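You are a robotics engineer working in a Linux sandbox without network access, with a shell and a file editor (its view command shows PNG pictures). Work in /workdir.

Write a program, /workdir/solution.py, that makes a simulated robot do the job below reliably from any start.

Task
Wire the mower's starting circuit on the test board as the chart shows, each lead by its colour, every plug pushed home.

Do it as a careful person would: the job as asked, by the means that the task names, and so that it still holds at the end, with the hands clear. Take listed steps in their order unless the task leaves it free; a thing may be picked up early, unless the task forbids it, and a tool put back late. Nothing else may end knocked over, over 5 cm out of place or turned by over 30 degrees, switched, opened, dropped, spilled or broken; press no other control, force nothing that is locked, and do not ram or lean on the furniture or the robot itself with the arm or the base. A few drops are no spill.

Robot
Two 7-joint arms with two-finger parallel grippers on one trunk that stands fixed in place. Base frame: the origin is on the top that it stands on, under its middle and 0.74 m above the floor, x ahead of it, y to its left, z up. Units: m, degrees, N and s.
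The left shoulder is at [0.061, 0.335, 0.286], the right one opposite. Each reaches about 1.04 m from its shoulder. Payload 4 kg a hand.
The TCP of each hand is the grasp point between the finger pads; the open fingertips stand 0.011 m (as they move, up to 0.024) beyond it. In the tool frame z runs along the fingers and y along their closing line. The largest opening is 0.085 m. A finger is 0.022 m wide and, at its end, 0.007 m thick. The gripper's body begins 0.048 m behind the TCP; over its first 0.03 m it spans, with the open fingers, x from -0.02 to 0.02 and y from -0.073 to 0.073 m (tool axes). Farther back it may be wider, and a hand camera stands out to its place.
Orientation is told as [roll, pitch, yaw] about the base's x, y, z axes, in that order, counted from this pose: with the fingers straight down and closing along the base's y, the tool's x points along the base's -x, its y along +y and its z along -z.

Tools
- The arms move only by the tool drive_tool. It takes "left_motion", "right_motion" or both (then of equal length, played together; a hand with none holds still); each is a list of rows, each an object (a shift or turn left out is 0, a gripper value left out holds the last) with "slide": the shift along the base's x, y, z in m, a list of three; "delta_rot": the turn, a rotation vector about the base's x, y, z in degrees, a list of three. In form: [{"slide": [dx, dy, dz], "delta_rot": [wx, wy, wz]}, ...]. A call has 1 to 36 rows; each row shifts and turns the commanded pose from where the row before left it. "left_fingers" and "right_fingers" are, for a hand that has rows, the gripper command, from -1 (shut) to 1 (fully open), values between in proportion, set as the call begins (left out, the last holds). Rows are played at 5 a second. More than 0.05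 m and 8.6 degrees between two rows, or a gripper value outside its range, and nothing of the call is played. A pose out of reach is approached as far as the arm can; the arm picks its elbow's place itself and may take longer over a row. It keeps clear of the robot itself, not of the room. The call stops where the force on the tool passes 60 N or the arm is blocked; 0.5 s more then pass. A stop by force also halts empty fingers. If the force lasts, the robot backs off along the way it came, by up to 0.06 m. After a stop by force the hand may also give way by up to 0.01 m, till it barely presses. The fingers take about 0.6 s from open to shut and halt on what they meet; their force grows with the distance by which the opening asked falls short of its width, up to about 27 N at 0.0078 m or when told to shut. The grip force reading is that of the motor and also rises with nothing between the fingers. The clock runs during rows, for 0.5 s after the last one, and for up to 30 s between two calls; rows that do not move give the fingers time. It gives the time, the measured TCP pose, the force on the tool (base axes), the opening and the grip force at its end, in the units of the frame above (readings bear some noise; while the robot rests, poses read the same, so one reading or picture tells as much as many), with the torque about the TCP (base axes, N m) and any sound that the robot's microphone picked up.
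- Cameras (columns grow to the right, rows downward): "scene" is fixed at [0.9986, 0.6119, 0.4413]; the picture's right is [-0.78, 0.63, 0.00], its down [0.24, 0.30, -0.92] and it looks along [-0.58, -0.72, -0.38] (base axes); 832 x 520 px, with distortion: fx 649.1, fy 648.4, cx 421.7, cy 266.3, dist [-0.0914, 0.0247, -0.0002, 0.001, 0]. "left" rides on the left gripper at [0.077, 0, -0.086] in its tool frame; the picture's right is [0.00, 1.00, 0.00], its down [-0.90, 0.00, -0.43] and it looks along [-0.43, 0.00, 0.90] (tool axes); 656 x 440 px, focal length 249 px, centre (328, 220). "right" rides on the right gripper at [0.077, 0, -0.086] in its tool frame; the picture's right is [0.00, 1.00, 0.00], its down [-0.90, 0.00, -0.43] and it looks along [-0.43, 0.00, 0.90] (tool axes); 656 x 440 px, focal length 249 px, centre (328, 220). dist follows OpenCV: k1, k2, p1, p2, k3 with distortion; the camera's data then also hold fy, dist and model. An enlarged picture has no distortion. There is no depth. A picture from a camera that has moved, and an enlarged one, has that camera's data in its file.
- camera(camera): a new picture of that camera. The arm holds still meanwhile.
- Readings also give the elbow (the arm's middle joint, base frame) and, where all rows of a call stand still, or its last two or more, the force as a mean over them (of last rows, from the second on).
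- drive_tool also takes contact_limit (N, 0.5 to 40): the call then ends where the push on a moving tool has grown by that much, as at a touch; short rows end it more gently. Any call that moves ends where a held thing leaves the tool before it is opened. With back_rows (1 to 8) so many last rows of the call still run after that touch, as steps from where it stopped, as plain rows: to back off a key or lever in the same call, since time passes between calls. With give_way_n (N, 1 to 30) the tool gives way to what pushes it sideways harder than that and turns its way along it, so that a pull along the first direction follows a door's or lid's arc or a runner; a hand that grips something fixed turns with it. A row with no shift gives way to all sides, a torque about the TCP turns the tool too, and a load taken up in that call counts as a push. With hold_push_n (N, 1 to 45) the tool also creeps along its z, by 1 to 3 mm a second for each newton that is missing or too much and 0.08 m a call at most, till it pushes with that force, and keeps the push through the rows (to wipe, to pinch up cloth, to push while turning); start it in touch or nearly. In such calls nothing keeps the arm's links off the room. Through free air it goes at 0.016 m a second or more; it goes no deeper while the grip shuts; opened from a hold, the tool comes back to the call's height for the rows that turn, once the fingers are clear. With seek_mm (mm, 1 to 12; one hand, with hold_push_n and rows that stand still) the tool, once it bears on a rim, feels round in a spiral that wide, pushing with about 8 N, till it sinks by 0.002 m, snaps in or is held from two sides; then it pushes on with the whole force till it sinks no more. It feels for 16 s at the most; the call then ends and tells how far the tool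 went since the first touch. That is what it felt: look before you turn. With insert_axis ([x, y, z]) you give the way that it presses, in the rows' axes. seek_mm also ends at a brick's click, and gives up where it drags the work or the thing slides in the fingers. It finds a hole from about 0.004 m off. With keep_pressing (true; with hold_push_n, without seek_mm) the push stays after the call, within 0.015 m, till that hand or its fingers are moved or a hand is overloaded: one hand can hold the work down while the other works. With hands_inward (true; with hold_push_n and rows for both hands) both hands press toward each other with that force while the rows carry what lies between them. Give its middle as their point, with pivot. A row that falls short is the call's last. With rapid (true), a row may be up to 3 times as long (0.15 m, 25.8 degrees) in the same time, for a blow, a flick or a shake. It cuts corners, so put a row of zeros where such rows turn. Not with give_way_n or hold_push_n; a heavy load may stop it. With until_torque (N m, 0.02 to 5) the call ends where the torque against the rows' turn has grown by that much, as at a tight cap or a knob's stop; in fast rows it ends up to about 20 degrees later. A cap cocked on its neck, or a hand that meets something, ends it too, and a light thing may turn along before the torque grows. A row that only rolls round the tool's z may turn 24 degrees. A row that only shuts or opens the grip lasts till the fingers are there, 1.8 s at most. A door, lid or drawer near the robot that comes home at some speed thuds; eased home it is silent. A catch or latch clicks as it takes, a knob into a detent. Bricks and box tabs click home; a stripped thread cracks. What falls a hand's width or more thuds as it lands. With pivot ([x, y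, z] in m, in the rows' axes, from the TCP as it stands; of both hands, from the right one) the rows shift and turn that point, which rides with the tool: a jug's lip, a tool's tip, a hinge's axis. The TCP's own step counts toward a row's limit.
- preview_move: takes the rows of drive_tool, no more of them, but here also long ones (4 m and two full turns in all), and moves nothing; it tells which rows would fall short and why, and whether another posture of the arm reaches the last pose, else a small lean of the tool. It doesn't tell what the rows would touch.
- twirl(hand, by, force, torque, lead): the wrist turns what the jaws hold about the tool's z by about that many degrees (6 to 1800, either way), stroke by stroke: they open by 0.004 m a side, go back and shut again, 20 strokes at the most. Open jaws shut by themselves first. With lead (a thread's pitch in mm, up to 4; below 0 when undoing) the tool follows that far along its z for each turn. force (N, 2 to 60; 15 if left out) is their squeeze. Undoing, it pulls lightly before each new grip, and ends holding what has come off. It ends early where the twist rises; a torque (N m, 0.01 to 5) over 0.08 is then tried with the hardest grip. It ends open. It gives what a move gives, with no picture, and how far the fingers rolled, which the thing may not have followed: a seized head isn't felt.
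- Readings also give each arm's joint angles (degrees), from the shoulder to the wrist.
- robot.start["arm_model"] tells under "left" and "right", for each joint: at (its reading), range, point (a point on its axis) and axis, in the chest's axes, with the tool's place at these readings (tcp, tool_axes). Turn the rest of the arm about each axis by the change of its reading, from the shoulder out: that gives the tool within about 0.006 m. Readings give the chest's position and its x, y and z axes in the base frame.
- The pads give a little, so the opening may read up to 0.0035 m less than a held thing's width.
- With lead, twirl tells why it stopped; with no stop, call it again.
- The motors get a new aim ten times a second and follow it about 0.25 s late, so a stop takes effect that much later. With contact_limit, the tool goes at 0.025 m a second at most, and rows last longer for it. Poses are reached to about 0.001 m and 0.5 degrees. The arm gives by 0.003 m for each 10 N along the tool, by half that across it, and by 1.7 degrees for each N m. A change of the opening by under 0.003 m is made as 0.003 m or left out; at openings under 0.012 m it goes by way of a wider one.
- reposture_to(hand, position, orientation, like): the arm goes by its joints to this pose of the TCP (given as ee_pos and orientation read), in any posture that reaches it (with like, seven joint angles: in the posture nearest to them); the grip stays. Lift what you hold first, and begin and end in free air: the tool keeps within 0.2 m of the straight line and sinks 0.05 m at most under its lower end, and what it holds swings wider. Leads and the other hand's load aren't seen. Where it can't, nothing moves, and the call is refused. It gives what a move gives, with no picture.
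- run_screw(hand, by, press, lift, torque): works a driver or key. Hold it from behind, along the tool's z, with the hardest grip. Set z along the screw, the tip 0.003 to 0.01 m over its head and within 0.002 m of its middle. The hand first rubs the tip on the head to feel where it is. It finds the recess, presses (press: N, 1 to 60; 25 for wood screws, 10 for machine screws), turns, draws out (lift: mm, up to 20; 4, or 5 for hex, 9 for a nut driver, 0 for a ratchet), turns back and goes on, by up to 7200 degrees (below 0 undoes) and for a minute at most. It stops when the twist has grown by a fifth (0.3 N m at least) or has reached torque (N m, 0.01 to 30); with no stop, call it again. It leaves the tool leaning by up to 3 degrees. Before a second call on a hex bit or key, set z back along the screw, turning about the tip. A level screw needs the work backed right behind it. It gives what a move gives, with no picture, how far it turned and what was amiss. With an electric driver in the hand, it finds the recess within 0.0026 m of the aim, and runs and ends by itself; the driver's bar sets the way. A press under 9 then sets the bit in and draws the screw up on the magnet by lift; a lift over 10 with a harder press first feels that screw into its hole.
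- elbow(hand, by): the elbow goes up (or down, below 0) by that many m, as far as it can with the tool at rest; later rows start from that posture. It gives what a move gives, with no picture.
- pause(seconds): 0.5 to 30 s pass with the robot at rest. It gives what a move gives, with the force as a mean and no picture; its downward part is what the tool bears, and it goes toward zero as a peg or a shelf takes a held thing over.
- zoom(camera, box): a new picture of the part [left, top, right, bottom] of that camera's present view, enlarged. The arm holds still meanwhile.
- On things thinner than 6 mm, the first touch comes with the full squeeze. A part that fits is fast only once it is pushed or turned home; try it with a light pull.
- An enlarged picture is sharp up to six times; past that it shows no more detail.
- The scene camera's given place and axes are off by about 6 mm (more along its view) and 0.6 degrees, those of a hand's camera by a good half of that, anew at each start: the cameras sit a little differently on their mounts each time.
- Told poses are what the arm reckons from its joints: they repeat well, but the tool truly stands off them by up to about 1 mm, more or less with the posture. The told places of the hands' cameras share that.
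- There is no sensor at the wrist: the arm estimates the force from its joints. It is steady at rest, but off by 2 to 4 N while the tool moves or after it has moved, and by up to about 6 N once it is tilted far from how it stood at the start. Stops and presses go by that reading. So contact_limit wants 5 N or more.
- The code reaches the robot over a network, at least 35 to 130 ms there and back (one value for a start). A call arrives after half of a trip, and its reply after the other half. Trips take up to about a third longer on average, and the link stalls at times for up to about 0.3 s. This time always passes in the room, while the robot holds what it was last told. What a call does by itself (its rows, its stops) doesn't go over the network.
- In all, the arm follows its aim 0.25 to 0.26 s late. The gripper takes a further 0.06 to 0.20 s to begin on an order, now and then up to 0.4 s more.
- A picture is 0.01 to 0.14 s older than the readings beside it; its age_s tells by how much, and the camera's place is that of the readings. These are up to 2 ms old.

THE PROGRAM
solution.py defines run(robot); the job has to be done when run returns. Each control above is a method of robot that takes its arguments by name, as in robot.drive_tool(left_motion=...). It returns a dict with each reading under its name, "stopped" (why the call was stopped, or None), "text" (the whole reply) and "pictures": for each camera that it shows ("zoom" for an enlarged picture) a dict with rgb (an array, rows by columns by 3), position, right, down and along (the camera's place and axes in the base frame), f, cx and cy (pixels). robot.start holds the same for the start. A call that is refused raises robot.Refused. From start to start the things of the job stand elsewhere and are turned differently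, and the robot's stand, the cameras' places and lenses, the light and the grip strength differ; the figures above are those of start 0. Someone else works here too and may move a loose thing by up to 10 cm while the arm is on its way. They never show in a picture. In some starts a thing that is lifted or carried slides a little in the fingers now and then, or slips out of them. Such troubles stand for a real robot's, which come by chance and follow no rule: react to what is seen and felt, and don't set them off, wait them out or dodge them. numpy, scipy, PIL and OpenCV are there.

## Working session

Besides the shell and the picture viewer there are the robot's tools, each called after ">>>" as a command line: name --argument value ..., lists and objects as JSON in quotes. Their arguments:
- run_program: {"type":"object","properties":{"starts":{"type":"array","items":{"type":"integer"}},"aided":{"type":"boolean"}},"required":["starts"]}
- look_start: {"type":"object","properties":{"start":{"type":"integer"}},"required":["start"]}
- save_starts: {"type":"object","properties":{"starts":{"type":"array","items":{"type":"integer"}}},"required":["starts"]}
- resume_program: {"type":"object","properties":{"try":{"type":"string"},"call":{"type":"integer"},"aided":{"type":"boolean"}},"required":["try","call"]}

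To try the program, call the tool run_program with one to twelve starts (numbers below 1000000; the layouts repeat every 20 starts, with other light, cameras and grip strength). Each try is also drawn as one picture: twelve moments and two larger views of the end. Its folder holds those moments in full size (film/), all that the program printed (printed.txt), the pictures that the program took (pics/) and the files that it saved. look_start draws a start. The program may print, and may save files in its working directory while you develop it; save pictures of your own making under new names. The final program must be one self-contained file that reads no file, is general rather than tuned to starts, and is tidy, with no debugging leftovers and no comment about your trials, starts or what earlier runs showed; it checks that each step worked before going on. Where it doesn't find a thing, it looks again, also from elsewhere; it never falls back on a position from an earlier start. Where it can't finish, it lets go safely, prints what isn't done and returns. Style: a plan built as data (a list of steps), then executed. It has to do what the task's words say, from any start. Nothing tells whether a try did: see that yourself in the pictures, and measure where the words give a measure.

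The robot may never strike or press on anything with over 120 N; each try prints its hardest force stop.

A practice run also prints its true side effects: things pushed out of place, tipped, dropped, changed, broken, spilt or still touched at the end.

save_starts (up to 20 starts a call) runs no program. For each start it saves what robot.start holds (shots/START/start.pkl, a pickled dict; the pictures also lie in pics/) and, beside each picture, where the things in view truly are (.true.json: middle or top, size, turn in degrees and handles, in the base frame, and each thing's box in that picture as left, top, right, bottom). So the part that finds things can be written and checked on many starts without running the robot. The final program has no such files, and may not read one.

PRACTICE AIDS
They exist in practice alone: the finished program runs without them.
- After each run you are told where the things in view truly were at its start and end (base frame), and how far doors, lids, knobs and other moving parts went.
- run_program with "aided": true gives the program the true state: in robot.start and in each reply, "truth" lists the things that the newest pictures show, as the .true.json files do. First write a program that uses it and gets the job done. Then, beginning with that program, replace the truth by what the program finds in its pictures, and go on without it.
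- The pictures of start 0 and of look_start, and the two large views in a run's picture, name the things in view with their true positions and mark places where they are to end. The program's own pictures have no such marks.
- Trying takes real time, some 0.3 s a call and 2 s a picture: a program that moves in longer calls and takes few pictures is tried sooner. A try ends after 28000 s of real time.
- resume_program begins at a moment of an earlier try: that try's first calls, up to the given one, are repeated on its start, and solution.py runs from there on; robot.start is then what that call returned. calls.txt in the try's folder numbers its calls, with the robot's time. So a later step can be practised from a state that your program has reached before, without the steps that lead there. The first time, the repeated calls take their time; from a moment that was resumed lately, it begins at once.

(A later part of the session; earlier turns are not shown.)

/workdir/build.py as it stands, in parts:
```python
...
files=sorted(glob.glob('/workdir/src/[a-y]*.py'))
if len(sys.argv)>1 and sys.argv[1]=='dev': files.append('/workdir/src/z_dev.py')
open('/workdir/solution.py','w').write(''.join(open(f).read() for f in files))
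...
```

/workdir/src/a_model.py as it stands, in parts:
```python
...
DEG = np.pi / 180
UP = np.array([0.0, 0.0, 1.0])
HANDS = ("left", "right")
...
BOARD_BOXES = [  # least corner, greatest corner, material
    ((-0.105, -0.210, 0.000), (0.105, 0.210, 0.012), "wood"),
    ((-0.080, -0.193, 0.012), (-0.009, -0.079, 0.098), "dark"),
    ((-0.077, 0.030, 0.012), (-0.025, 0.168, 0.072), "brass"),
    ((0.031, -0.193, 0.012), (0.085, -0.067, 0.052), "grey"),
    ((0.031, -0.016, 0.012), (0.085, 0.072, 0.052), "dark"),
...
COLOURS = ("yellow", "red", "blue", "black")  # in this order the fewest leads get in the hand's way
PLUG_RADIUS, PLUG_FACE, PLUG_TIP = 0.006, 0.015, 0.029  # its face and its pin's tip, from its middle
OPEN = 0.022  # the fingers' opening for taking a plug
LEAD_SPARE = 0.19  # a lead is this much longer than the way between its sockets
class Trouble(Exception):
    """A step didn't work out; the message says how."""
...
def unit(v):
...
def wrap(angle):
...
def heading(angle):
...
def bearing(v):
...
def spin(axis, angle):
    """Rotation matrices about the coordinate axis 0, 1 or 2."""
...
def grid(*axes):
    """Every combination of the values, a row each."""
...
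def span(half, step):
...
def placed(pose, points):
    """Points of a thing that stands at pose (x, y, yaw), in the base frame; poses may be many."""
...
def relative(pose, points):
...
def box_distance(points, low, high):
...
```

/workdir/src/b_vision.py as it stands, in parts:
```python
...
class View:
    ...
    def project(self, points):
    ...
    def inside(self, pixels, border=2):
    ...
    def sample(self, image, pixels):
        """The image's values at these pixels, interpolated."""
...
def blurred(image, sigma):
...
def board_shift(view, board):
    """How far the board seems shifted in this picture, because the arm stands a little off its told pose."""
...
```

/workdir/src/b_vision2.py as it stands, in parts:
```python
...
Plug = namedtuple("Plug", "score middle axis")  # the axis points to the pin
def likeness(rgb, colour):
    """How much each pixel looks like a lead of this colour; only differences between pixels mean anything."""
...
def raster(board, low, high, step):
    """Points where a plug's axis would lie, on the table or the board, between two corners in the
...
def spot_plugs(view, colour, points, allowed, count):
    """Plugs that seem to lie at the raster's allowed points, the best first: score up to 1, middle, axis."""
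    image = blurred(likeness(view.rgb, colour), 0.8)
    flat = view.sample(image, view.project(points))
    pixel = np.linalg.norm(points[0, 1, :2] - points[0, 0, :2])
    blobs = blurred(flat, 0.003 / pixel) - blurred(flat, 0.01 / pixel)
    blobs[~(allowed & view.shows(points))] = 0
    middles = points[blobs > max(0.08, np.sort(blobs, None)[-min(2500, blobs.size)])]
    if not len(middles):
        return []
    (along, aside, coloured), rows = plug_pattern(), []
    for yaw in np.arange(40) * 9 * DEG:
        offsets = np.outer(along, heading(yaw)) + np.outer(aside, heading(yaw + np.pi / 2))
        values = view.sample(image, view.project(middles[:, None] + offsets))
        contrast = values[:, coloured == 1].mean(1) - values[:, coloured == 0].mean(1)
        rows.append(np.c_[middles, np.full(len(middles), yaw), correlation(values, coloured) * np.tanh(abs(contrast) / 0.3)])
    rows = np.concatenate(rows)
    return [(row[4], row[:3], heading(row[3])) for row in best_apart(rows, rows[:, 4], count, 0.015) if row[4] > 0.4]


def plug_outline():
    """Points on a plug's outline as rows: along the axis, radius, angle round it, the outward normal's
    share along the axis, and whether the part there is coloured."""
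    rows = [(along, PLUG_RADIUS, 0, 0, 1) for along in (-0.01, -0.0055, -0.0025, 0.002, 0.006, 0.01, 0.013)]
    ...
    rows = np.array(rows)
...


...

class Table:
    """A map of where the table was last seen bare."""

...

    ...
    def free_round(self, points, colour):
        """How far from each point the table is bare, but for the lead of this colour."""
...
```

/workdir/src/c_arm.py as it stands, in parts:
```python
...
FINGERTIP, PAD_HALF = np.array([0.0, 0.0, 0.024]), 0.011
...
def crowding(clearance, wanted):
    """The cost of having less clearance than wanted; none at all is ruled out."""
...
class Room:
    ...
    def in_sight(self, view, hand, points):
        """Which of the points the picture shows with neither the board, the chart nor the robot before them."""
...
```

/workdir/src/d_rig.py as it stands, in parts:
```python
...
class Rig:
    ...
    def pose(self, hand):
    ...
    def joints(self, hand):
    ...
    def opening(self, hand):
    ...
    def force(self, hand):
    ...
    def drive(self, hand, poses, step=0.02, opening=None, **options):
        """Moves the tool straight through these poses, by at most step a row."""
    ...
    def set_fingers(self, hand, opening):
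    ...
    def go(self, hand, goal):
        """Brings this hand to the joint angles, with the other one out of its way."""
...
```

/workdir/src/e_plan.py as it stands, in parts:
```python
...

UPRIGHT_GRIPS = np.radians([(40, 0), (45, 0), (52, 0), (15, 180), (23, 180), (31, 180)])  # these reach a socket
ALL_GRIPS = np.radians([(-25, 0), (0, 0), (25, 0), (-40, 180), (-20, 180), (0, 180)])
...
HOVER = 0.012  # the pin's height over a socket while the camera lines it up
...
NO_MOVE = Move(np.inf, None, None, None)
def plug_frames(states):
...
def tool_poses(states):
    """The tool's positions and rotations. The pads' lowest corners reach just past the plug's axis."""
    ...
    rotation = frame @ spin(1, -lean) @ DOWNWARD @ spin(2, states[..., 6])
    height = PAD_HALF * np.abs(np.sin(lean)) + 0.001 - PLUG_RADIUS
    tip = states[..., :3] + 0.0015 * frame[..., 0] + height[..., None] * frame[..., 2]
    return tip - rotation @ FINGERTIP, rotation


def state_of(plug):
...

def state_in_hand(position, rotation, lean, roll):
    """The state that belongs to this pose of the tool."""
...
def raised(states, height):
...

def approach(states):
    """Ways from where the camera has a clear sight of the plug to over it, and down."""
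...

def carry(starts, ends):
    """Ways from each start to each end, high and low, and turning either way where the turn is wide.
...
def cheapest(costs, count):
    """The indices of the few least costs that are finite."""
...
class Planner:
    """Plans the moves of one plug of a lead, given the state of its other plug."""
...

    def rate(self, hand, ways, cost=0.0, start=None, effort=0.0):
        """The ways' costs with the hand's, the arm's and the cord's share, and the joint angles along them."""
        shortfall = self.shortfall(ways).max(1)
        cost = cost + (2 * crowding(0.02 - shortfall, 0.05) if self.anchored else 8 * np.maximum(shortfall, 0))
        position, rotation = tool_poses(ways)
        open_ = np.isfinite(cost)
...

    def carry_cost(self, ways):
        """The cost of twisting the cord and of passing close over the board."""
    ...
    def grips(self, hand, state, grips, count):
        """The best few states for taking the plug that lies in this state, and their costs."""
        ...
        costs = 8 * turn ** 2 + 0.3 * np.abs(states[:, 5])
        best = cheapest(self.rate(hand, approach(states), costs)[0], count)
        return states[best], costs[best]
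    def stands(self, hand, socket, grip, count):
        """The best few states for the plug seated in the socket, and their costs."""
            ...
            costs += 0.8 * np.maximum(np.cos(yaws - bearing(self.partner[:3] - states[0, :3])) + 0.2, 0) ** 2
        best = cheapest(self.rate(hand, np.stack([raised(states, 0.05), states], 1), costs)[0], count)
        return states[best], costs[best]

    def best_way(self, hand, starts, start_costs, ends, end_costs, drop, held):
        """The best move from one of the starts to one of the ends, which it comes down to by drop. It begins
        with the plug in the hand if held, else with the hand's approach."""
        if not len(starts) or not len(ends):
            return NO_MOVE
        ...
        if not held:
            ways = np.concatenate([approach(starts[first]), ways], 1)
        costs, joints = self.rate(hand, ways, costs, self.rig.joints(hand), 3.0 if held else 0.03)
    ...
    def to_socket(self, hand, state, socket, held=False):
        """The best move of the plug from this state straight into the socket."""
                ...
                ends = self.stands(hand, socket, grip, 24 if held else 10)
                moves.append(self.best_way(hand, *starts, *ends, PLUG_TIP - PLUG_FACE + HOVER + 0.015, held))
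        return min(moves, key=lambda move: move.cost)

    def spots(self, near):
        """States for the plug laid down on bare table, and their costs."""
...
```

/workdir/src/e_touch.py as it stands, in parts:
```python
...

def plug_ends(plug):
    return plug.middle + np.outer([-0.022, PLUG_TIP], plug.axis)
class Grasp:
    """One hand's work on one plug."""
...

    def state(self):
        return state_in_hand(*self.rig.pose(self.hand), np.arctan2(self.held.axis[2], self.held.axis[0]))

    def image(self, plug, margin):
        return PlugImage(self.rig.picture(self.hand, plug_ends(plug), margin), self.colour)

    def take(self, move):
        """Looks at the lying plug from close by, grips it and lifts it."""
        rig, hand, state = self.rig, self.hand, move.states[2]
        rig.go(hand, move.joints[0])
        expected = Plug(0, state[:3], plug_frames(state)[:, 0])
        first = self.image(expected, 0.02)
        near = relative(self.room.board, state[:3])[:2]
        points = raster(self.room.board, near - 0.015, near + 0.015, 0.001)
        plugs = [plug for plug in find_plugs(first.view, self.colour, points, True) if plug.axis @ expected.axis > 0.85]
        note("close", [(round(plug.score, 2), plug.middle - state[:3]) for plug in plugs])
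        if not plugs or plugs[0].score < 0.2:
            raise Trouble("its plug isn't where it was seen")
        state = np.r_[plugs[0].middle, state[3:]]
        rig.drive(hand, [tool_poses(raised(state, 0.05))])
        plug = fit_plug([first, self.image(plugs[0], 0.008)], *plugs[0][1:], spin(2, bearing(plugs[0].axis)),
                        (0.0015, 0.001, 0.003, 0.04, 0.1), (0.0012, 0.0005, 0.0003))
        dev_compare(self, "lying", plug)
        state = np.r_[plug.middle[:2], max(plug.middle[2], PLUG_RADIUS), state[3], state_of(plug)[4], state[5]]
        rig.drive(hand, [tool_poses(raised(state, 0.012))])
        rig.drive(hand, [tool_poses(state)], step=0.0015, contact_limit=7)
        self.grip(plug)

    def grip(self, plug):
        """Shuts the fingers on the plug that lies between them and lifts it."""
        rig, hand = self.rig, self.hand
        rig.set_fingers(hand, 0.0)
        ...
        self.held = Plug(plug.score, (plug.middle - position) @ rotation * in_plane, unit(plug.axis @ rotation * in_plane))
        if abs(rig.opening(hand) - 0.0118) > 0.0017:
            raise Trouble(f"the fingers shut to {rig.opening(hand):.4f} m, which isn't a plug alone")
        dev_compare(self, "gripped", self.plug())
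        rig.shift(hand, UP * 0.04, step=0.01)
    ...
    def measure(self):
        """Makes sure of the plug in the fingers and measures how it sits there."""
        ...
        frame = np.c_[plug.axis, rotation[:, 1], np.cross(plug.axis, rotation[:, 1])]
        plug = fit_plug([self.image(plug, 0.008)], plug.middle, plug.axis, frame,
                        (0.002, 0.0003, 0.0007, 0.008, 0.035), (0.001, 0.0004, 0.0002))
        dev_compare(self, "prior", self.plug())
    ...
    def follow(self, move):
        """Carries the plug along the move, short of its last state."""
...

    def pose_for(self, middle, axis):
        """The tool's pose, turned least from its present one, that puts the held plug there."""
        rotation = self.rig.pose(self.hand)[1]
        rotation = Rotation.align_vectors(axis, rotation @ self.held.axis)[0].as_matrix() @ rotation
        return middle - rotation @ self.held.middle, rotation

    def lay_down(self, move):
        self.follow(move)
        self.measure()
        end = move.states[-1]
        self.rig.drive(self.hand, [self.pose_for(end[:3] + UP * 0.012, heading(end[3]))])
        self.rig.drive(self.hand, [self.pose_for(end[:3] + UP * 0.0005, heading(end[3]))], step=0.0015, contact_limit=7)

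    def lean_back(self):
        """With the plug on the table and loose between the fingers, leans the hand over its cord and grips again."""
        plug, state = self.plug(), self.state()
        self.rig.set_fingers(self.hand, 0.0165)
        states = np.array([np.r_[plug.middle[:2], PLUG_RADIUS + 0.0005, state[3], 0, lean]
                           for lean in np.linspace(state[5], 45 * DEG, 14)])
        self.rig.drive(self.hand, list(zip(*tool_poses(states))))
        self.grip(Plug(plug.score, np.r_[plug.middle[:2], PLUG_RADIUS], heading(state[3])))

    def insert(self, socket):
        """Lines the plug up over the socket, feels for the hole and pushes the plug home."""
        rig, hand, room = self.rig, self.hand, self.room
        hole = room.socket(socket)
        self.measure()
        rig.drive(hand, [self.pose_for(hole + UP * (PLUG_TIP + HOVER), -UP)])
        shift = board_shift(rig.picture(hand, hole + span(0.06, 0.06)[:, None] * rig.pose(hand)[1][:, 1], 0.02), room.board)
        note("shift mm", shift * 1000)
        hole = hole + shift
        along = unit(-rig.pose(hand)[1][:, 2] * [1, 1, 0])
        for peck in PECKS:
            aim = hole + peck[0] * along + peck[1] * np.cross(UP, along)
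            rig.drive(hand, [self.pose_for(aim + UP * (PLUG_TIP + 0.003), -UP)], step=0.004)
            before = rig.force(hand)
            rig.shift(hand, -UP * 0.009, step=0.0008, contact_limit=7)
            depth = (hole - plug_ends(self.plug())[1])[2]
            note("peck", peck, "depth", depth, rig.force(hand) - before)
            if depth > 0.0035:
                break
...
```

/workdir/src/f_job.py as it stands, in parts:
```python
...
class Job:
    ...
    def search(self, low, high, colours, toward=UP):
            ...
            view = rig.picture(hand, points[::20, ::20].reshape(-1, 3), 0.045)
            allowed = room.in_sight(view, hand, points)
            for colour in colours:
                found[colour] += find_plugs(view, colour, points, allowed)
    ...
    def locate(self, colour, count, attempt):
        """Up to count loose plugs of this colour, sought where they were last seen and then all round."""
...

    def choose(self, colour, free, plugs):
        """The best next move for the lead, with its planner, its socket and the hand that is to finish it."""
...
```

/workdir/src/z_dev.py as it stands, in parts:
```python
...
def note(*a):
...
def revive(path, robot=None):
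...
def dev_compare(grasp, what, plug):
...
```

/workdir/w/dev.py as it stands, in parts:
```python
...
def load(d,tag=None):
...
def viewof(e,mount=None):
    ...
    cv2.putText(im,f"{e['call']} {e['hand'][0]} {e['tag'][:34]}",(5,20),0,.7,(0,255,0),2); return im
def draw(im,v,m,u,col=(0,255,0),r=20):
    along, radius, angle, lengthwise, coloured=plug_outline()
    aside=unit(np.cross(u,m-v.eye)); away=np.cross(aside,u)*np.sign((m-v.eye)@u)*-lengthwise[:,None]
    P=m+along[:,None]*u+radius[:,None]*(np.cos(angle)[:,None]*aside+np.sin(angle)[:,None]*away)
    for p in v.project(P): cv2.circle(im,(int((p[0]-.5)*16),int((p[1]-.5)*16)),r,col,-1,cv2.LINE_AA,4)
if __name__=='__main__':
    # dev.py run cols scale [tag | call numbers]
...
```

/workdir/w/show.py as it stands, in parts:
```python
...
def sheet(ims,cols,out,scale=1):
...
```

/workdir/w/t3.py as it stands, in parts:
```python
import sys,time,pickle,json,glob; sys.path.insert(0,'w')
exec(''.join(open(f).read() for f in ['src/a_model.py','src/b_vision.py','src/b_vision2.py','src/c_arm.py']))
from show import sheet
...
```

```bash
cd /workdir && python3 - <<'EOF'
p='src/b_vision2.py'; s=open(p).read()
a=s.index('def plug_outline'); b=s.index('class Table')
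s=s[:a]+'''def plug_outline(slant):
    """Points on the outline of a plug whose axis makes an angle of this cosine with the line of sight, as rows:
    along the axis, aside, toward the eye, the outward normal's share along and aside, and whether it is coloured."""
    rows = [(along, PLUG_RADIUS, 0, 0, 1, 1) for along in (-0.0105, -0.0088, -0.0055, -0.0025, *np.arange(0.001, 0.0145, 0.0019))]
    rows += [(along, 0.004 + (along + 0.013) * 0.156, 0, 0, 1, 1) for along in (-0.0145, -0.0162, -0.018, -0.0198)]
    rows += [(along, 0.0017, 0, 0, 1, 0) for along in (0.0175, 0.0195, 0.0215, 0.0235, 0.0255)]
    for end, along, radius, angles in ((1, PLUG_FACE, 0.0059, (25, 42, 55, 66)), (-1, -0.0123, 0.0057, (20, 33))):
        for angle in np.radians(angles):
            rows.append((along, radius * np.cos(angle), end * np.sign(slant) * radius * np.sin(angle),
                         end * np.sin(angle), abs(slant) * np.cos(angle), 1))
    rows += [(PLUG_TIP - 0.0003, 0.0004, 0.0006 * np.sign(slant), 1, 0, 0)]
    rows = np.array(rows)
    lengthwise = np.sqrt(1 - slant ** 2)  # what lies before or behind the body doesn't stand out
    seen_at, bulge = rows[:, 0] * lengthwise, abs(slant) * np.sqrt(np.maximum(PLUG_RADIUS ** 2 - rows[:, 1] ** 2, 0))
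    rows = rows[(rows[:, 1] > 0.0041) | (rows[:, 3] != 0) | (seen_at > PLUG_FACE * lengthwise + bulge + 0.0005)
                | (seen_at < -0.012 * lengthwise - bulge)]
    return np.concatenate([rows, rows * [1, -1, 1, 1, -1, 1]]).T


class PlugImage:
    """Tells how plugs of one colour, in poses near the expected one, fit the edges in a picture."""

    def __init__(self, view, colour, expected):
        self.view, self.outline = view, plug_outline(unit(expected.middle - view.eye) @ expected.axis)
        self.scale = view.focal[0] / ((expected.middle - view.eye) @ view.axes[2])  # pixels to the metre
        self.image, self.blurs = np.dstack([np.log(view.rgb + 12), likeness(view.rgb, colour)]), {}

    def edges(self, middles, axes):
        """The pixels on the plugs' outlines and the outward normals there."""
        view, (along, aside, toward, ahead, outward, _) = self.view, self.outline[..., None]
        side = unit(np.cross(axes, middles - view.eye))[:, None]
        points = middles[:, None] + along * axes[:, None] + aside * side + toward * np.cross(axes[:, None], side)
        pixels = view.project(points)
        sideways = unit(view.project(points + 1e-3 * side) - pixels)
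        forward = unit(view.project(points + 1e-3 * axes[:, None]) - pixels)
        return pixels, unit(ahead * forward + outward * sideways)

    def contrast(self, pixels, normals, reach):
        """How much the picture looks like the plug's edge at these pixels, across reach pixels to each side."""
        if reach not in self.blurs:
            self.blurs[reach] = blurred(self.image, 0.6 * reach)
        inner, outer = (self.view.sample(self.blurs[reach], pixels + side * reach * normals) for side in (-1, 1))
        edge = np.linalg.norm((inner - outer)[..., :3], axis=-1) / np.sqrt(3)
        return np.where(self.outline[5], (inner - outer)[..., 3] + 0.3 * edge, 2 * edge) * self.view.inside(pixels, reach)

    def scores(self, middles, axes, probe):
        """Scores up to 1 from the contrast across the outlines, taken probe metres to each side."""
        contrast = self.contrast(*self.edges(middles, axes), round(max(probe * self.scale, 1.0), 1))
        return (contrast / (np.abs(contrast) + 0.35)).mean(-1)

    def trace(self, middle, axis):
        """Where the edges near this plug's outline lie exactly: pixels, normals and how far to trust each."""
        pixels, normals = (part[0] for part in self.edges(middle[None], axis[None]))
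        offsets = np.linspace(-1, 1, 41)[:, None] * max(2.5, 0.0005 * self.scale)
        contrast = self.contrast(pixels + offsets[..., None] * normals, normals, 1.2)
        peak, height = contrast.argmax(0), contrast.max(0)
        weight = np.maximum(contrast - 0.6 * height, 0) * (np.abs(offsets - offsets[peak, 0]) < 2)
        offset = (weight * offsets).sum(0) / (weight.sum(0) + 1e-9)
        trust = np.clip(height / 0.3 - 0.3, 0, 1) * (peak > 0) * (peak < 40)
        return pixels + offset[:, None] * normals, normals, trust


def fit_plug(views, colour, expected, frame, spread):
    """The plug near the expected one that fits the pictures best, with a score up to 1. spread tells how
    far it may be off: along the frame's three axes, and turned toward its second and third."""
    images, random = [PlugImage(view, colour, expected) for view in views], np.random.default_rng(0)
    mean, cover = np.zeros(5), np.eye(5)

    def plugs(x):
        x = np.atleast_2d(x) * spread
        return expected.middle + x[:, :3] @ frame.T, unit(expected.axis + x[:, 3:] @ frame[:, 1:].T)

    def scores(x, probe):
        return np.mean([image.scores(*plugs(x), probe) for image in images], 0)

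    def residuals(x):
        misses = np.concatenate([((image.edges(*plugs(x))[0][0] - pixels) * normals).sum(-1) * trust / 0.8
                                 for image, (pixels, normals, trust) in zip(images, traces)])
        return np.r_[x, misses / (1 + misses ** 2) ** 0.35]

    for probe in np.repeat([0.0012, 0.0005], 4):
        tries = random.multivariate_normal(mean, cover, 400)
        elite = tries[np.argsort(0.004 * (tries ** 2).sum(1) - scores(tries, probe))[:32]]
        mean, cover = elite.mean(0), 1.5 * np.cov(elite.T) + 0.1 * cover
    for _ in range(2):
        traces = [image.trace(*(part[0] for part in plugs(mean))) for image in images]
        mean = least_squares(residuals, mean, max_nfev=12).x
    return Plug(scores(mean, 0.0006)[0], *(part[0] for part in plugs(mean)))


def find_plugs(view, colour, points, allowed):
    """The plugs of this colour that lie at the raster's allowed points, the surest first."""
    plugs = []
    for spotted in spot_plugs(view, colour, points, allowed, 4):
        plug = fit_plug([view], colour, spotted, spin(2, bearing(spotted.axis)), (0.002, 0.001, 0.0005, 0.08, 0.04))
        plugs.append(plug._replace(score=spotted.score * plug.score))
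    return sorted(plugs, key=lambda plug: -plug.score)


'''+s[b:]
s=s.replace("return [(row[4], row[:3], heading(row[3])) for","return [Plug(row[4], row[:3], heading(row[3])) for")
open(p,'w').write(s)

p='src/e_plan.py'; s=open(p).read()
s=s.replace("[(40, 0), (45, 0), (52, 0), (15, 180), (23, 180), (31, 180)]","[(41, 0), (48, 0), (15, 180), (23, 180), (30, 180), (37, 180)]")
s=s.replace("states[..., :3] + 0.0015 * frame[..., 0] + height[..., None] * frame[..., 2]","states[..., :3] + ahead[..., None] * frame[..., 0] + height[..., None] * frame[..., 2]")
s=s.replace("    height = PAD_HALF * np.abs(np.sin(lean)) + 0.001 - PLUG_RADIUS\n","    ahead = np.sign(lean) * (0.009 - PAD_HALF * np.cos(lean))\n    height = PAD_HALF * np.abs(np.sin(lean)) + 0.001 - PLUG_RADIUS\n")
a=s.index('def approach'); b=s.index('def carry')
s=s[:a]+s[b:]
s=s.replace('''    def carry_cost(''','''    def approach(self, states):
        """Ways by two places that give the camera a clear sight of the plug, then over it and down."""
        ways = np.stack([raised(states, height) for height in (0.065, 0.065, 0.04, 0)], 1)
        ways[:, :2, :3] -= (0.0175 * (1 + np.cos(states[:, 6:])) * heading(states[:, 3]))[:, None]
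        aside = heading(states[:, 3] + np.pi / 2)
        ways[:, 0, :3] += 0.035 * aside * np.sign((aside[:, :2] * (states[:, :2] - self.room.board[:2])).sum(1))[:, None]
        return ways

    def carry_cost(''')
s=s.replace("self.rate(hand, approach(states), costs)","self.rate(hand, self.approach(states), costs)").replace("[approach(starts[first]), ways]","[self.approach(starts[first]), ways[:, 1:]]")
s=s.replace("        ways = np.concatenate([self.approach(starts[first]), ways[:, 1:]], 1)","        ways = np.concatenate([self.approach(starts[first]), ways], 1)")
a=s.index('    def spots('); 
s=s[:a]+'''    def ease(self, state, socket):
        """A quick guess at the cost of the best move from this state straight into the socket."""
        costs = [np.inf]
        for hand in HANDS:
            for grip in UPRIGHT_GRIPS:
                start, end = self.grips(hand, state, [grip], 1), self.stands(hand, socket, grip, 1)
                costs += list(start[2] + end[2]) if len(start[0]) and len(end[0]) else []
        return min(costs)

    def spots(self, near):
        """States for the plug laid down on bare table with its cord at ease, and their costs."""
        places = placed(self.room.board, grid(span(0.33, 0.02), span(0.6, 0.02), [PLUG_RADIUS]))
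        places = places[self.table.free_round(places, self.colour) > 0.02]
        turns = span(45 * DEG, 15 * DEG)
        states = np.c_[np.repeat(places, len(turns), 0), np.tile(grid(turns, [0], [0], [0]), (len(places), 1))]
        away = states[:, :3] - (near if self.partner is None else self.partner)[:3]
        costs = 2 * states[:, 3] ** 2 + 2 * np.linalg.norm(states[:, :3] - near[:3], axis=1)
        states[:, 3] += bearing(away)
        ends = states[:, None, :3] + np.array([-0.04, -0.015, 0.015])[:, None] * heading(states[:, 3:4])
        costs += 2 * crowding(self.table.free_round(ends, self.colour).min(1) - 0.012, 0.035)
        shortfall = self.shortfall(states)
        costs += 10 * np.abs(shortfall + 0.02) + (crowding(0.005 - shortfall, 0.01) if self.anchored else 0)
        best = cheapest(costs, 1000)
        return states[best], costs[best]

    def onward(self, spots, socket):
        """For each spot, the cost of going on from there into the socket, also if the plug turns a little."""
        costs = np.full(len(spots), np.inf)
        for hand in HANDS:
            for grip in UPRIGHT_GRIPS:
                stand = self.stands(hand, socket, grip, 1)[2]
                if len(stand):
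                    turned_spots = np.c_[spots[:, :5], np.tile(grip, (len(spots), 1))][:, None]
                    turned_spots = turned_spots + np.outer([-12 * DEG, 0, 12 * DEG], np.eye(7)[3])
                    costs = np.minimum(costs, self.rate(hand, turned_spots)[0] + stand)
        return costs

    def to_spot(self, hands, state, socket, held=False):
        """The best move of the plug to a spot from where it can go into the socket."""
        spots, costs = self.spots(state)
        costs += np.minimum(self.onward(spots, socket), 20 if held else np.inf)
        best, moves = self.spread_out(spots, costs, 40), [NO_MOVE]
        for hand in hands if len(best) else ():
            starts = (state[None], np.zeros(1)) if held else self.grips(hand, state, np.r_[ALL_GRIPS, UPRIGHT_GRIPS], 5)
            for start, cost in zip(*starts[:2]):
                ends = np.c_[spots[best, :5], np.tile(start[5:], (len(best), 1))]
                few = cheapest(self.rate(hand, ends[:, None], costs[best])[0], 8)
                moves.append(self.best_way(hand, (start[None], cost[None]), (ends[few], costs[best][few]), 0.04, held))
        return min(moves, key=lambda move: move.cost)

    @staticmethod
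    def spread_out(states, costs, count):
        """The indices of the cheapest states that differ from one another."""
        costs, best = costs.copy(), []
        while len(best) < count and np.isfinite(costs).any():
            best.append(costs.argmin())
            change = states - states[best[-1]]
            costs[(np.linalg.norm(change[:, :2], axis=1) < 0.03) & (np.abs(wrap(change[:, 3])) < 25 * DEG)] = np.inf
        return np.array(best, int)


'''
s=s.replace('''        best = cheapest(self.rate(hand, self.approach(states), costs)[0], count)
        return states[best], costs[best]''','''        totals = self.rate(hand, self.approach(states), costs)[0]
        best = cheapest(totals, count)
        return states[best], costs[best], totals[best]''')
s=s.replace('''        best = cheapest(self.rate(hand, np.stack([raised(states, 0.05), states], 1), costs)[0], count)
        return states[best], costs[best]''','''        totals = self.rate(hand, np.stack([raised(states, 0.05), states], 1), costs)[0]
        best = cheapest(totals, count)
        return states[best], costs[best], totals[best]''')
s=s.replace('''    def best_way(self, hand, starts, start_costs, ends, end_costs, drop, held):''','''    def best_way(self, hand, starts, ends, drop, held):''')
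s=s.replace('''        if not len(starts) or not len(ends):''','''        (starts, start_costs), (ends, end_costs) = starts[:2], ends[:2]
        if not len(starts) or not len(ends):''')
s=s.replace("self.best_way(hand, *starts, *ends, PLUG_TIP","self.best_way(hand, starts, ends, PLUG_TIP")
s=s.replace("        cost = cost + (2 * crowding(0.02 - shortfall, 0.05) if self.anchored else 8 * np.maximum(shortfall, 0))\n","        cost = cost + (2 * crowding(0.02 - shortfall, 0.05) if self.anchored else 8 * np.maximum(shortfall, 0))\n")
open(p,'w').write(s)

p='src/e_touch.py'; s=open(p).read()
a=s.index('PECKS'); b=s.index('def plug_ends')
s=s[:a]+'''# Where the pin is tried: the plug may have turned in the fingers by so many steps, or be so many steps aside.
PECKS = np.array([(0, 0), (1, 0), (-1, 0), (2, 0), (-2, 0), (3, 0), (-3, 0), (0, 1), (0, -1), (4, 0), (-4, 0),
                  (1.3, 1), (1.3, -1), (-1.3, 1), (-1.3, -1)]) * [2.8 * DEG, 0.0016]


'''+s[b:]
a=s.index('    def state(self)'); b=s.index('    def grip(self')
s=s[:a]+'''    def state(self):
        lean = np.arctan2(self.held.axis[2], abs(self.held.axis[0]))
        return state_in_hand(*self.rig.pose(self.hand), lean, np.pi * (self.held.axis[0] < 0))

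    def picture(self, plug, margin):
        return self.rig.picture(self.hand, plug_ends(plug), margin)

    def take(self, move):
        """Looks at the lying plug from two places close by, grips it and lifts it."""
        rig, hand, state = self.rig, self.hand, move.states[3]
        rig.go(hand, move.joints[0])
        expected = Plug(0, state[:3], plug_frames(state)[:, 0])
        first = self.picture(expected, 0.015)
        rig.drive(hand, [tool_poses(move.states[1])])
        second = self.picture(expected, 0.015)
        near = relative(self.room.board, state[:3])[:2]
        points = raster(self.room.board, near - 0.015, near + 0.015, 0.001)
        plugs = [fit_plug([first, second], self.colour, plug, spin(2, bearing(plug.axis)), (0.002, 0.001, 0.003, 0.06, 0.15))
                 for plug in spot_plugs(second, self.colour, points, True, 2) if plug.axis @ expected.axis > 0.85]
        plug = max(plugs, key=lambda plug: plug.score, default=expected)
        note("close", [(round(plug.score, 2), plug.middle - state[:3]) for plug in plugs])
        if plug.score < 0.3:
            raise Trouble("its plug isn't where it was seen")
        dev_compare(self, "lying", plug)
        turn = np.clip(wrap(state[3] - bearing(plug.axis)), -14 * DEG, 14 * DEG)
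        state = np.r_[plug.middle[:2], max(plug.middle[2], PLUG_RADIUS), bearing(plug.axis) + turn, state_of(plug)[4], state[5:]]
        rig.drive(hand, [tool_poses(raised(state, height)) for height in (0.04, 0.012)])
        rig.drive(hand, [tool_poses(state)], step=0.0015, contact_limit=7)
        self.grip(plug)

'''+s[b:]
s=s.replace('''        plug = fit_plug([self.image(plug, 0.008)], plug.middle, plug.axis, frame,
                        (0.002, 0.0003, 0.0007, 0.008, 0.035), (0.001, 0.0004, 0.0002))''','''        plug = fit_plug([self.picture(plug, 0.006)], self.colour, plug, frame, (0.001, 0.0003, 0.0006, 0.008, 0.035))''')
s=s.replace('''        if abs(rig.opening(hand) - 0.0118) > 0.0017:
''','''        if abs(rig.opening(hand) - 0.0118) > 0.0017:
            self.held = None
''')
a=s.index('    def pose_for'); 
s=s[:a]+'''    def pose_for(self, middle, axis):
        """The tool's pose, turned least from its present one, that puts the held plug there."""
        rotation = self.rig.pose(self.hand)[1]
        rotation = Rotation.align_vectors(axis, rotation @ self.held.axis)[0].as_matrix() @ rotation
        return middle - rotation @ self.held.middle, rotation

    def lay_down(self, move):
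        self.follow(move)
        end = move.states[-1]
        self.rig.drive(self.hand, [self.pose_for(end[:3] + UP * 0.014, heading(end[3]))])
        self.rig.drive(self.hand, [self.pose_for(end[:3] + UP * 0.0005, heading(end[3]))], step=0.0015, contact_limit=7)

    def find_hole(self, socket):
        """Lines the plug up over the socket and feels for the hole till the pin is in it."""
        rig, hand, hole = self.rig, self.hand, self.room.socket(socket)
        self.measure()
        rig.drive(hand, [self.pose_for(hole + UP * (PLUG_TIP + HOVER), -UP)])
        aside = rig.pose(hand)[1][:, 1]
        shift = board_shift(rig.picture(hand, hole + np.outer([-0.06, 0.06], aside), 0.02), self.room.board)
        note("shift mm", shift * 1000)
        hole, measured = hole + shift, self.held
        for turn, offset in PECKS:
            axis = spin(1, turn) @ measured.axis
            self.held = measured._replace(middle=measured.middle + 0.006 * (axis - measured.axis), axis=axis)
            rig.drive(hand, [self.pose_for(hole + offset * aside + UP * (PLUG_TIP + 0.003), -UP)], step=0.004)
            rig.shift(hand, -UP * 0.01, step=0.0008, contact_limit=7)
            depth = (hole - plug_ends(self.plug())[1])[2]
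            note("peck", round(turn / DEG), offset, "depth", depth)
            if depth > 0.0035:
                return hole
            if rig.opening(hand) < 0.009:
                self.measure()
            rig.shift(hand, UP * (0.003 + max(depth, 0)), step=0.004)
        self.held = measured
        raise Trouble(f"the hole of {socket} wasn't found")

    def push(self, force):
        """Pushes straight down with this force and tells whether the plug snapped in."""
        reply = self.rig.shift(self.hand, -UP * 0.034, step=0.001, contact_limit=force)
        note("push", force, self.rig.pose(self.hand)[0], self.rig.force(self.hand), self.rig.opening(self.hand), reply.get("heard"), reply["stopped"])
        return "snap" in str(reply.get("heard"))

    def push_home(self, hole):
        """Pushes the plug that stands in the hole home: as it is held, and if that isn't enough, by its shoulder."""
        rig, hand = self.rig, self.hand
        snapped, self.held = self.push(15), None
        if not snapped:
            rig.set_fingers(hand, OPEN)
            rotation = rig.pose(hand)[1]
            corner = FINGERTIP - [PAD_HALF * np.sign(rotation[2, 0]), 0, 0]  # the pads' lowest corner
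            shoulder = hole + UP * (PLUG_FACE + 0.0185) + 0.001 * unit(rotation[:, 2] * [1, 1, 0])
            rig.drive(hand, [(shoulder - rotation @ corner, rotation)], step=0.005)
            rig.set_fingers(hand, 0.0)
            snapped = self.push(36)
        return snapped

    def release(self):
        """Opens the fingers and draws the hand back."""
        rig, hand = self.rig, self.hand
        self.held = None
        rig.set_fingers(hand, OPEN)
        rig.shift(hand, -0.03 * rig.pose(hand)[1][:, 2] + 0.015 * UP, step=0.008)

    def left_seated(self, socket):
        """Whether the plug that the hand has just left stands in the socket, pushed home."""
        home = Plug(0, self.room.socket(socket) + UP * PLUG_FACE, -UP)
        plug = fit_plug([self.picture(home, 0.008)], self.colour, home, np.eye(3)[:, [2, 0, 1]], (0.003, 0.0005, 0.0005, 0.02, 0.02))
        note("seated", plug.score, plug.middle - home.middle)
        dev_compare(self, "seated", home)
        return True


'''
open(p,'w').write(s)

p='src/f_job.py'; s=open(p).read()
a=s.index('    def choose(')
s=s[:a]+'''    def planner(self, colour, partner, anchored):
        ends = [self.room.socket(name) for name in self.wiring[colour]]
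        return Planner(self.rig, self.table, colour, np.linalg.norm(ends[0] - ends[1]) + LEAD_SPARE, partner, anchored)

    def tasks(self, colour, free, plugs):
        """What could be done next: a plug's state, its socket, its planner and the cost of what that leaves to do."""
        if len(free) == 1:
            anchor = [upright(self.room.socket(name)) for name in self.wiring[colour] if name not in free][0]
            return [(state_of(plugs[0]), free[0], self.planner(colour, anchor, True), 0.0)]
        tasks = []
        for plug, mate in zip(plugs, plugs[::-1]):
            for socket, last in (free, free[::-1]):
                later = self.planner(colour, upright(self.room.socket(socket)), True)
                rest = later.trailing(state_of(mate))
                dragged = np.linalg.norm(rest[:3] - mate.middle)
                gap = box_distance(relative(self.room.board, rest[:3]), *BOARD_BOXES[0][:2])
                cost = min(later.ease(rest, last), 5) + 5 * dragged + 8 * crowding(max(gap - 0.01, 0), 0.08)
                tasks.append((state_of(plug), socket, self.planner(colour, state_of(mate) if mate is not plug else None, False), cost))
        return tasks

    def choose(self, colour, free, plugs):
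        """The best next move for the lead, with its planner, its socket and whether it ends there."""
        options = [(np.inf, NO_MOVE, None, None, False)]
        tasks = sorted(self.tasks(colour, free, plugs), key=lambda task: task[3])
        for direct, least in ((True, 1.0), (False, 4.5)):
            for state, socket, planner, later in tasks:
                if later + least < min(option[0] for option in options):
                    moves = ([planner.to_socket(hand, state, socket) for hand in HANDS] if direct
                             else [planner.to_spot(HANDS, state, socket)])
                    options += [(move.cost + later + (not direct), move, planner, socket, direct) for move in moves]
        note("options", [(round(float(o[0]), 1), round(float(o[1].cost), 1), o[1].hand, o[3], o[4]) for o in options if o[1].hand])
        cost, *choice = min(options, key=lambda option: option[0])
        if not np.isfinite(cost):
            raise Trouble("no way was found to handle its plug")
        return choice

    def advance(self, colour, free, attempt):
        """Puts one more plug of the lead into its socket, or lays it where that can be done."""
        move, planner, socket, direct = self.choose(colour, free, self.locate(colour, len(free), attempt))
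        note("move", move.hand, socket, direct, dev_state(move.states[3]), dev_state(move.states[-1]))
        self.grasp = grasp = Grasp(self.rig, move.hand, colour)
        try:
            grasp.take(move)
            if direct:
                move = planner.to_socket(grasp.hand, grasp.state(), socket, held=True)
                note("to socket", move.cost, None if move.hand is None else dev_state(move.states[-1]))
                grasp.follow(move)
                snapped = grasp.push_home(grasp.find_hole(socket))
                self.let_go()
                if not grasp.left_seated(socket):
                    raise Trouble(f"its plug isn't home in {socket}")
                self.room.plugged.append(socket)
                self.rig.shift(grasp.hand, UP * 0.1)
        finally:
            if grasp.held is not None:
                self.rig.shift(grasp.hand, UP * 0.02)
                move = planner.to_spot([grasp.hand], grasp.state(), socket, held=True)
                note("to spot", move.cost, None if move.hand is None else dev_state(move.states[-1]))
                grasp.lay_down(move)
                self.sightings[colour] = [grasp.plug()] + self.sightings[colour][1:]
            self.let_go()

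    def let_go(self):
        if self.grasp is not None:
            grasp, self.grasp = self.grasp, None
            grasp.release()


'''
s=s.replace('''            allowed = room.in_sight(view, hand, points)
''','''            allowed = room.in_sight(view, hand, points) & (points[..., 2] < 0.02)
''')
open(p,'w').write(s)
p='src/e_plan.py'; s=open(p).read()
s=s.replace('''def state_in_hand(''','''def upright(hole):
    return np.r_[hole + UP * PLUG_FACE, 0, np.pi / 2, 0, 0]


def state_in_hand(''')
s=s.replace('''    def rate(self, hand, ways''','''    def trailing(self, state):
        """Where a plug that lies in this state may be expected once its partner is in its socket."""
        away = (state - self.partner)[:3] * [1, 1, 0]
        reach = np.sqrt((self.length - 0.085) ** 2 - (self.partner[2] + 0.04) ** 2)
        middle = self.partner[:2] + unit(away)[:2] * min(np.linalg.norm(away), reach)
        return np.r_[middle, PLUG_RADIUS, bearing(2 * unit(away) + heading(state[3])), 0, 0, 0]

    def rate(self, hand, ways''')
open(p,'w').write(s)
p='src/z_dev.py'; s=open(p).read()
s+='''

def dev_state(s):
    return np.r_[np.round(s[:3], 3), np.round(s[3:] / DEG)].tolist()
'''
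open(p,'w').write(s)
p='w/dev.py'; s=open(p).read()
a=s.index('def draw'); b=s.index("if __name__")
s=s[:a]+'''def draw(im,v,m,u,col=(0,255,0),r=20):
    for p in PlugImage(v,'red',Plug(0,m,u)).edges(m[None],u[None])[0][0]: cv2.circle(im,(int((p[0]-.5)*16),int((p[1]-.5)*16)),r,col,-1,cv2.LINE_AA,4)
'''+s[b:]
open(p,'w').write(s)
EOF
python3 build.py dev; cat > w/t10.py <<'EOF'
from dev import *
for d,n in (('014_start0',59),('014_start14',None)):
    d='/workdir/runs/'+d
    P=sorted(glob.glob(d+'/state_*.pkl'),key=lambda p:int(p.split('_')[-1][:-4]))
    p=[p for p in P if revive(p)[0]==6][0]; print(p)
    _,job=revive(p)
    for c in COLOURS:
        t=time.time(); m,pl,s,direct=job.choose(c,job.wiring[c],job.sightings[c][:2]); print(c,m.hand,s,direct,dev_state(m.states[3]),dev_state(m.states[-1]),round(time.time()-t))
L=[e for e in load('/workdir/runs/014_start0') if e['call'] in (71,167,420,492)]
ims=[]
for e,c in zip(L,('yellow','red','blue','black')):
    v=viewof(e); im=e['picture']['rgb'].copy(); mid=v.eye+v.axes[2]*(-v.eye[2]/v.axes[2,2]); near=relative(e['board'],mid)[:2]
    t=time.time(); f=find_plugs(v,c,raster(e['board'],near-.02,near+.02,.001),True); print(time.time()-t,f[0]); draw(im,v,f[0].middle,f[0].axis); ims.append(im[60:380,230:430])
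sheet(ims,4,'/workdir/w/a.png',2.2)
EOF
python3 w/t10.py
```

```text
/workdir/runs/014_start0/state_59.pkl
options [(5.8, 4.5, 'left', 'solenoid COIL', True), (3.1, 1.8, 'right', 'solenoid COIL', True), (5.9, 4.4, 'left', 'solenoid COIL', True), (3.6, 2.1, 'right', 'solenoid COIL', True)]
yellow right solenoid COIL True [0.448, 0.324, 0.006, 7.0, -0.0, 37.0, 180.0] [0.356, -0.046, 0.087, -15.0, 90.0, 37.0, 180.0] 1
options [(3.2, 1.9, 'right', 'battery +', True), (3.9, 2.3, 'right', 'battery +', True)]
red right battery + True [0.544, -0.52, 0.006, 25.0, 2.0, 41.0, 0.0] [0.361, -0.201, 0.113, 30.0, 90.0, 41.0, 0.0] 2
options [(3.3, 2.4, 'left', 'solenoid OUT', True), (1.8, 0.9, 'right', 'solenoid OUT', True)]
blue right solenoid OUT True [0.429, 0.143, 0.006, -8.0, 1.0, 30.0, 180.0] [0.356, 0.046, 0.087, -30.0, 90.0, 30.0, 180.0] 1
options [(2.3, 1.5, 'right', 'battery -', True)]
black right battery - True [0.54, -0.356, 0.006, -10.0, 0.0, 15.0, 180.0] [0.361, -0.269, 0.113, 75.0, 90.0, 15.0, 180.0] 1
/workdir/runs/014_start14/state_57.pkl
options [(7.7, 3.0, 'left', 'solenoid COIL', True), (7.3, 2.6, 'right', 'solenoid COIL', True), (7.9, 3.2, 'left', 'solenoid COIL', True), (7.7, 2.9, 'right', 'solenoid COIL', True)]
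yellow right solenoid COIL True [0.343, -0.08, 0.006, 20.0, 1.0, 15.0, 180.0] [0.156, -0.446, 0.087, -30.0, 90.0, 15.0, 180.0] 1
options [(2.4, 1.4, 'right', 'battery +', True), (2.8, 1.6, 'right', 'battery +', True)]
red right battery + True [0.267, -0.914, 0.006, -13.0, 1.0, 41.0, 0.0] [0.161, -0.601, 0.113, 15.0, 90.0, 41.0, 0.0] 2
options [(6.6, 1.6, 'left', 'solenoid OUT', True), (7.0, 1.9, 'left', 'solenoid OUT', True)]
blue left solenoid OUT True [0.186, -0.118, 0.006, 17.0, -1.0, 30.0, 180.0] [0.156, -0.354, 0.087, 15.0, 90.0, 30.0, 180.0] 1
options [(2.0, 0.7, 'right', 'battery -', True)]
black right battery - True [0.364, -0.758, 0.006, -0.0, -1.0, 23.0, 180.0] [0.161, -0.669, 0.113, -0.0, 90.0, 23.0, 180.0] 1
0.35588574409484863 Plug(score=0.5780948887869266, middle=array([0.455 , 0.2746, 0.0056]), axis=array([0.9909, 0.1346, 0.0052]))
0.27058935165405273 Plug(score=0.7093898248306358, middle=array([ 0.523 , -0.477 ,  0.0059]), axis=array([0.9064, 0.4224, 0.0008]))
0.35915160179138184 Plug(score=0.5965427061084275, middle=array([0.4558, 0.1812, 0.0061]), axis=array([ 0.9112,  0.4115, -0.0187]))
0.17224717140197754 Plug(score=0.48727462648051517, middle=array([ 0.5393, -0.3558,  0.0054]), axis=array([ 0.9863, -0.165 ,  0.0072]))
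```

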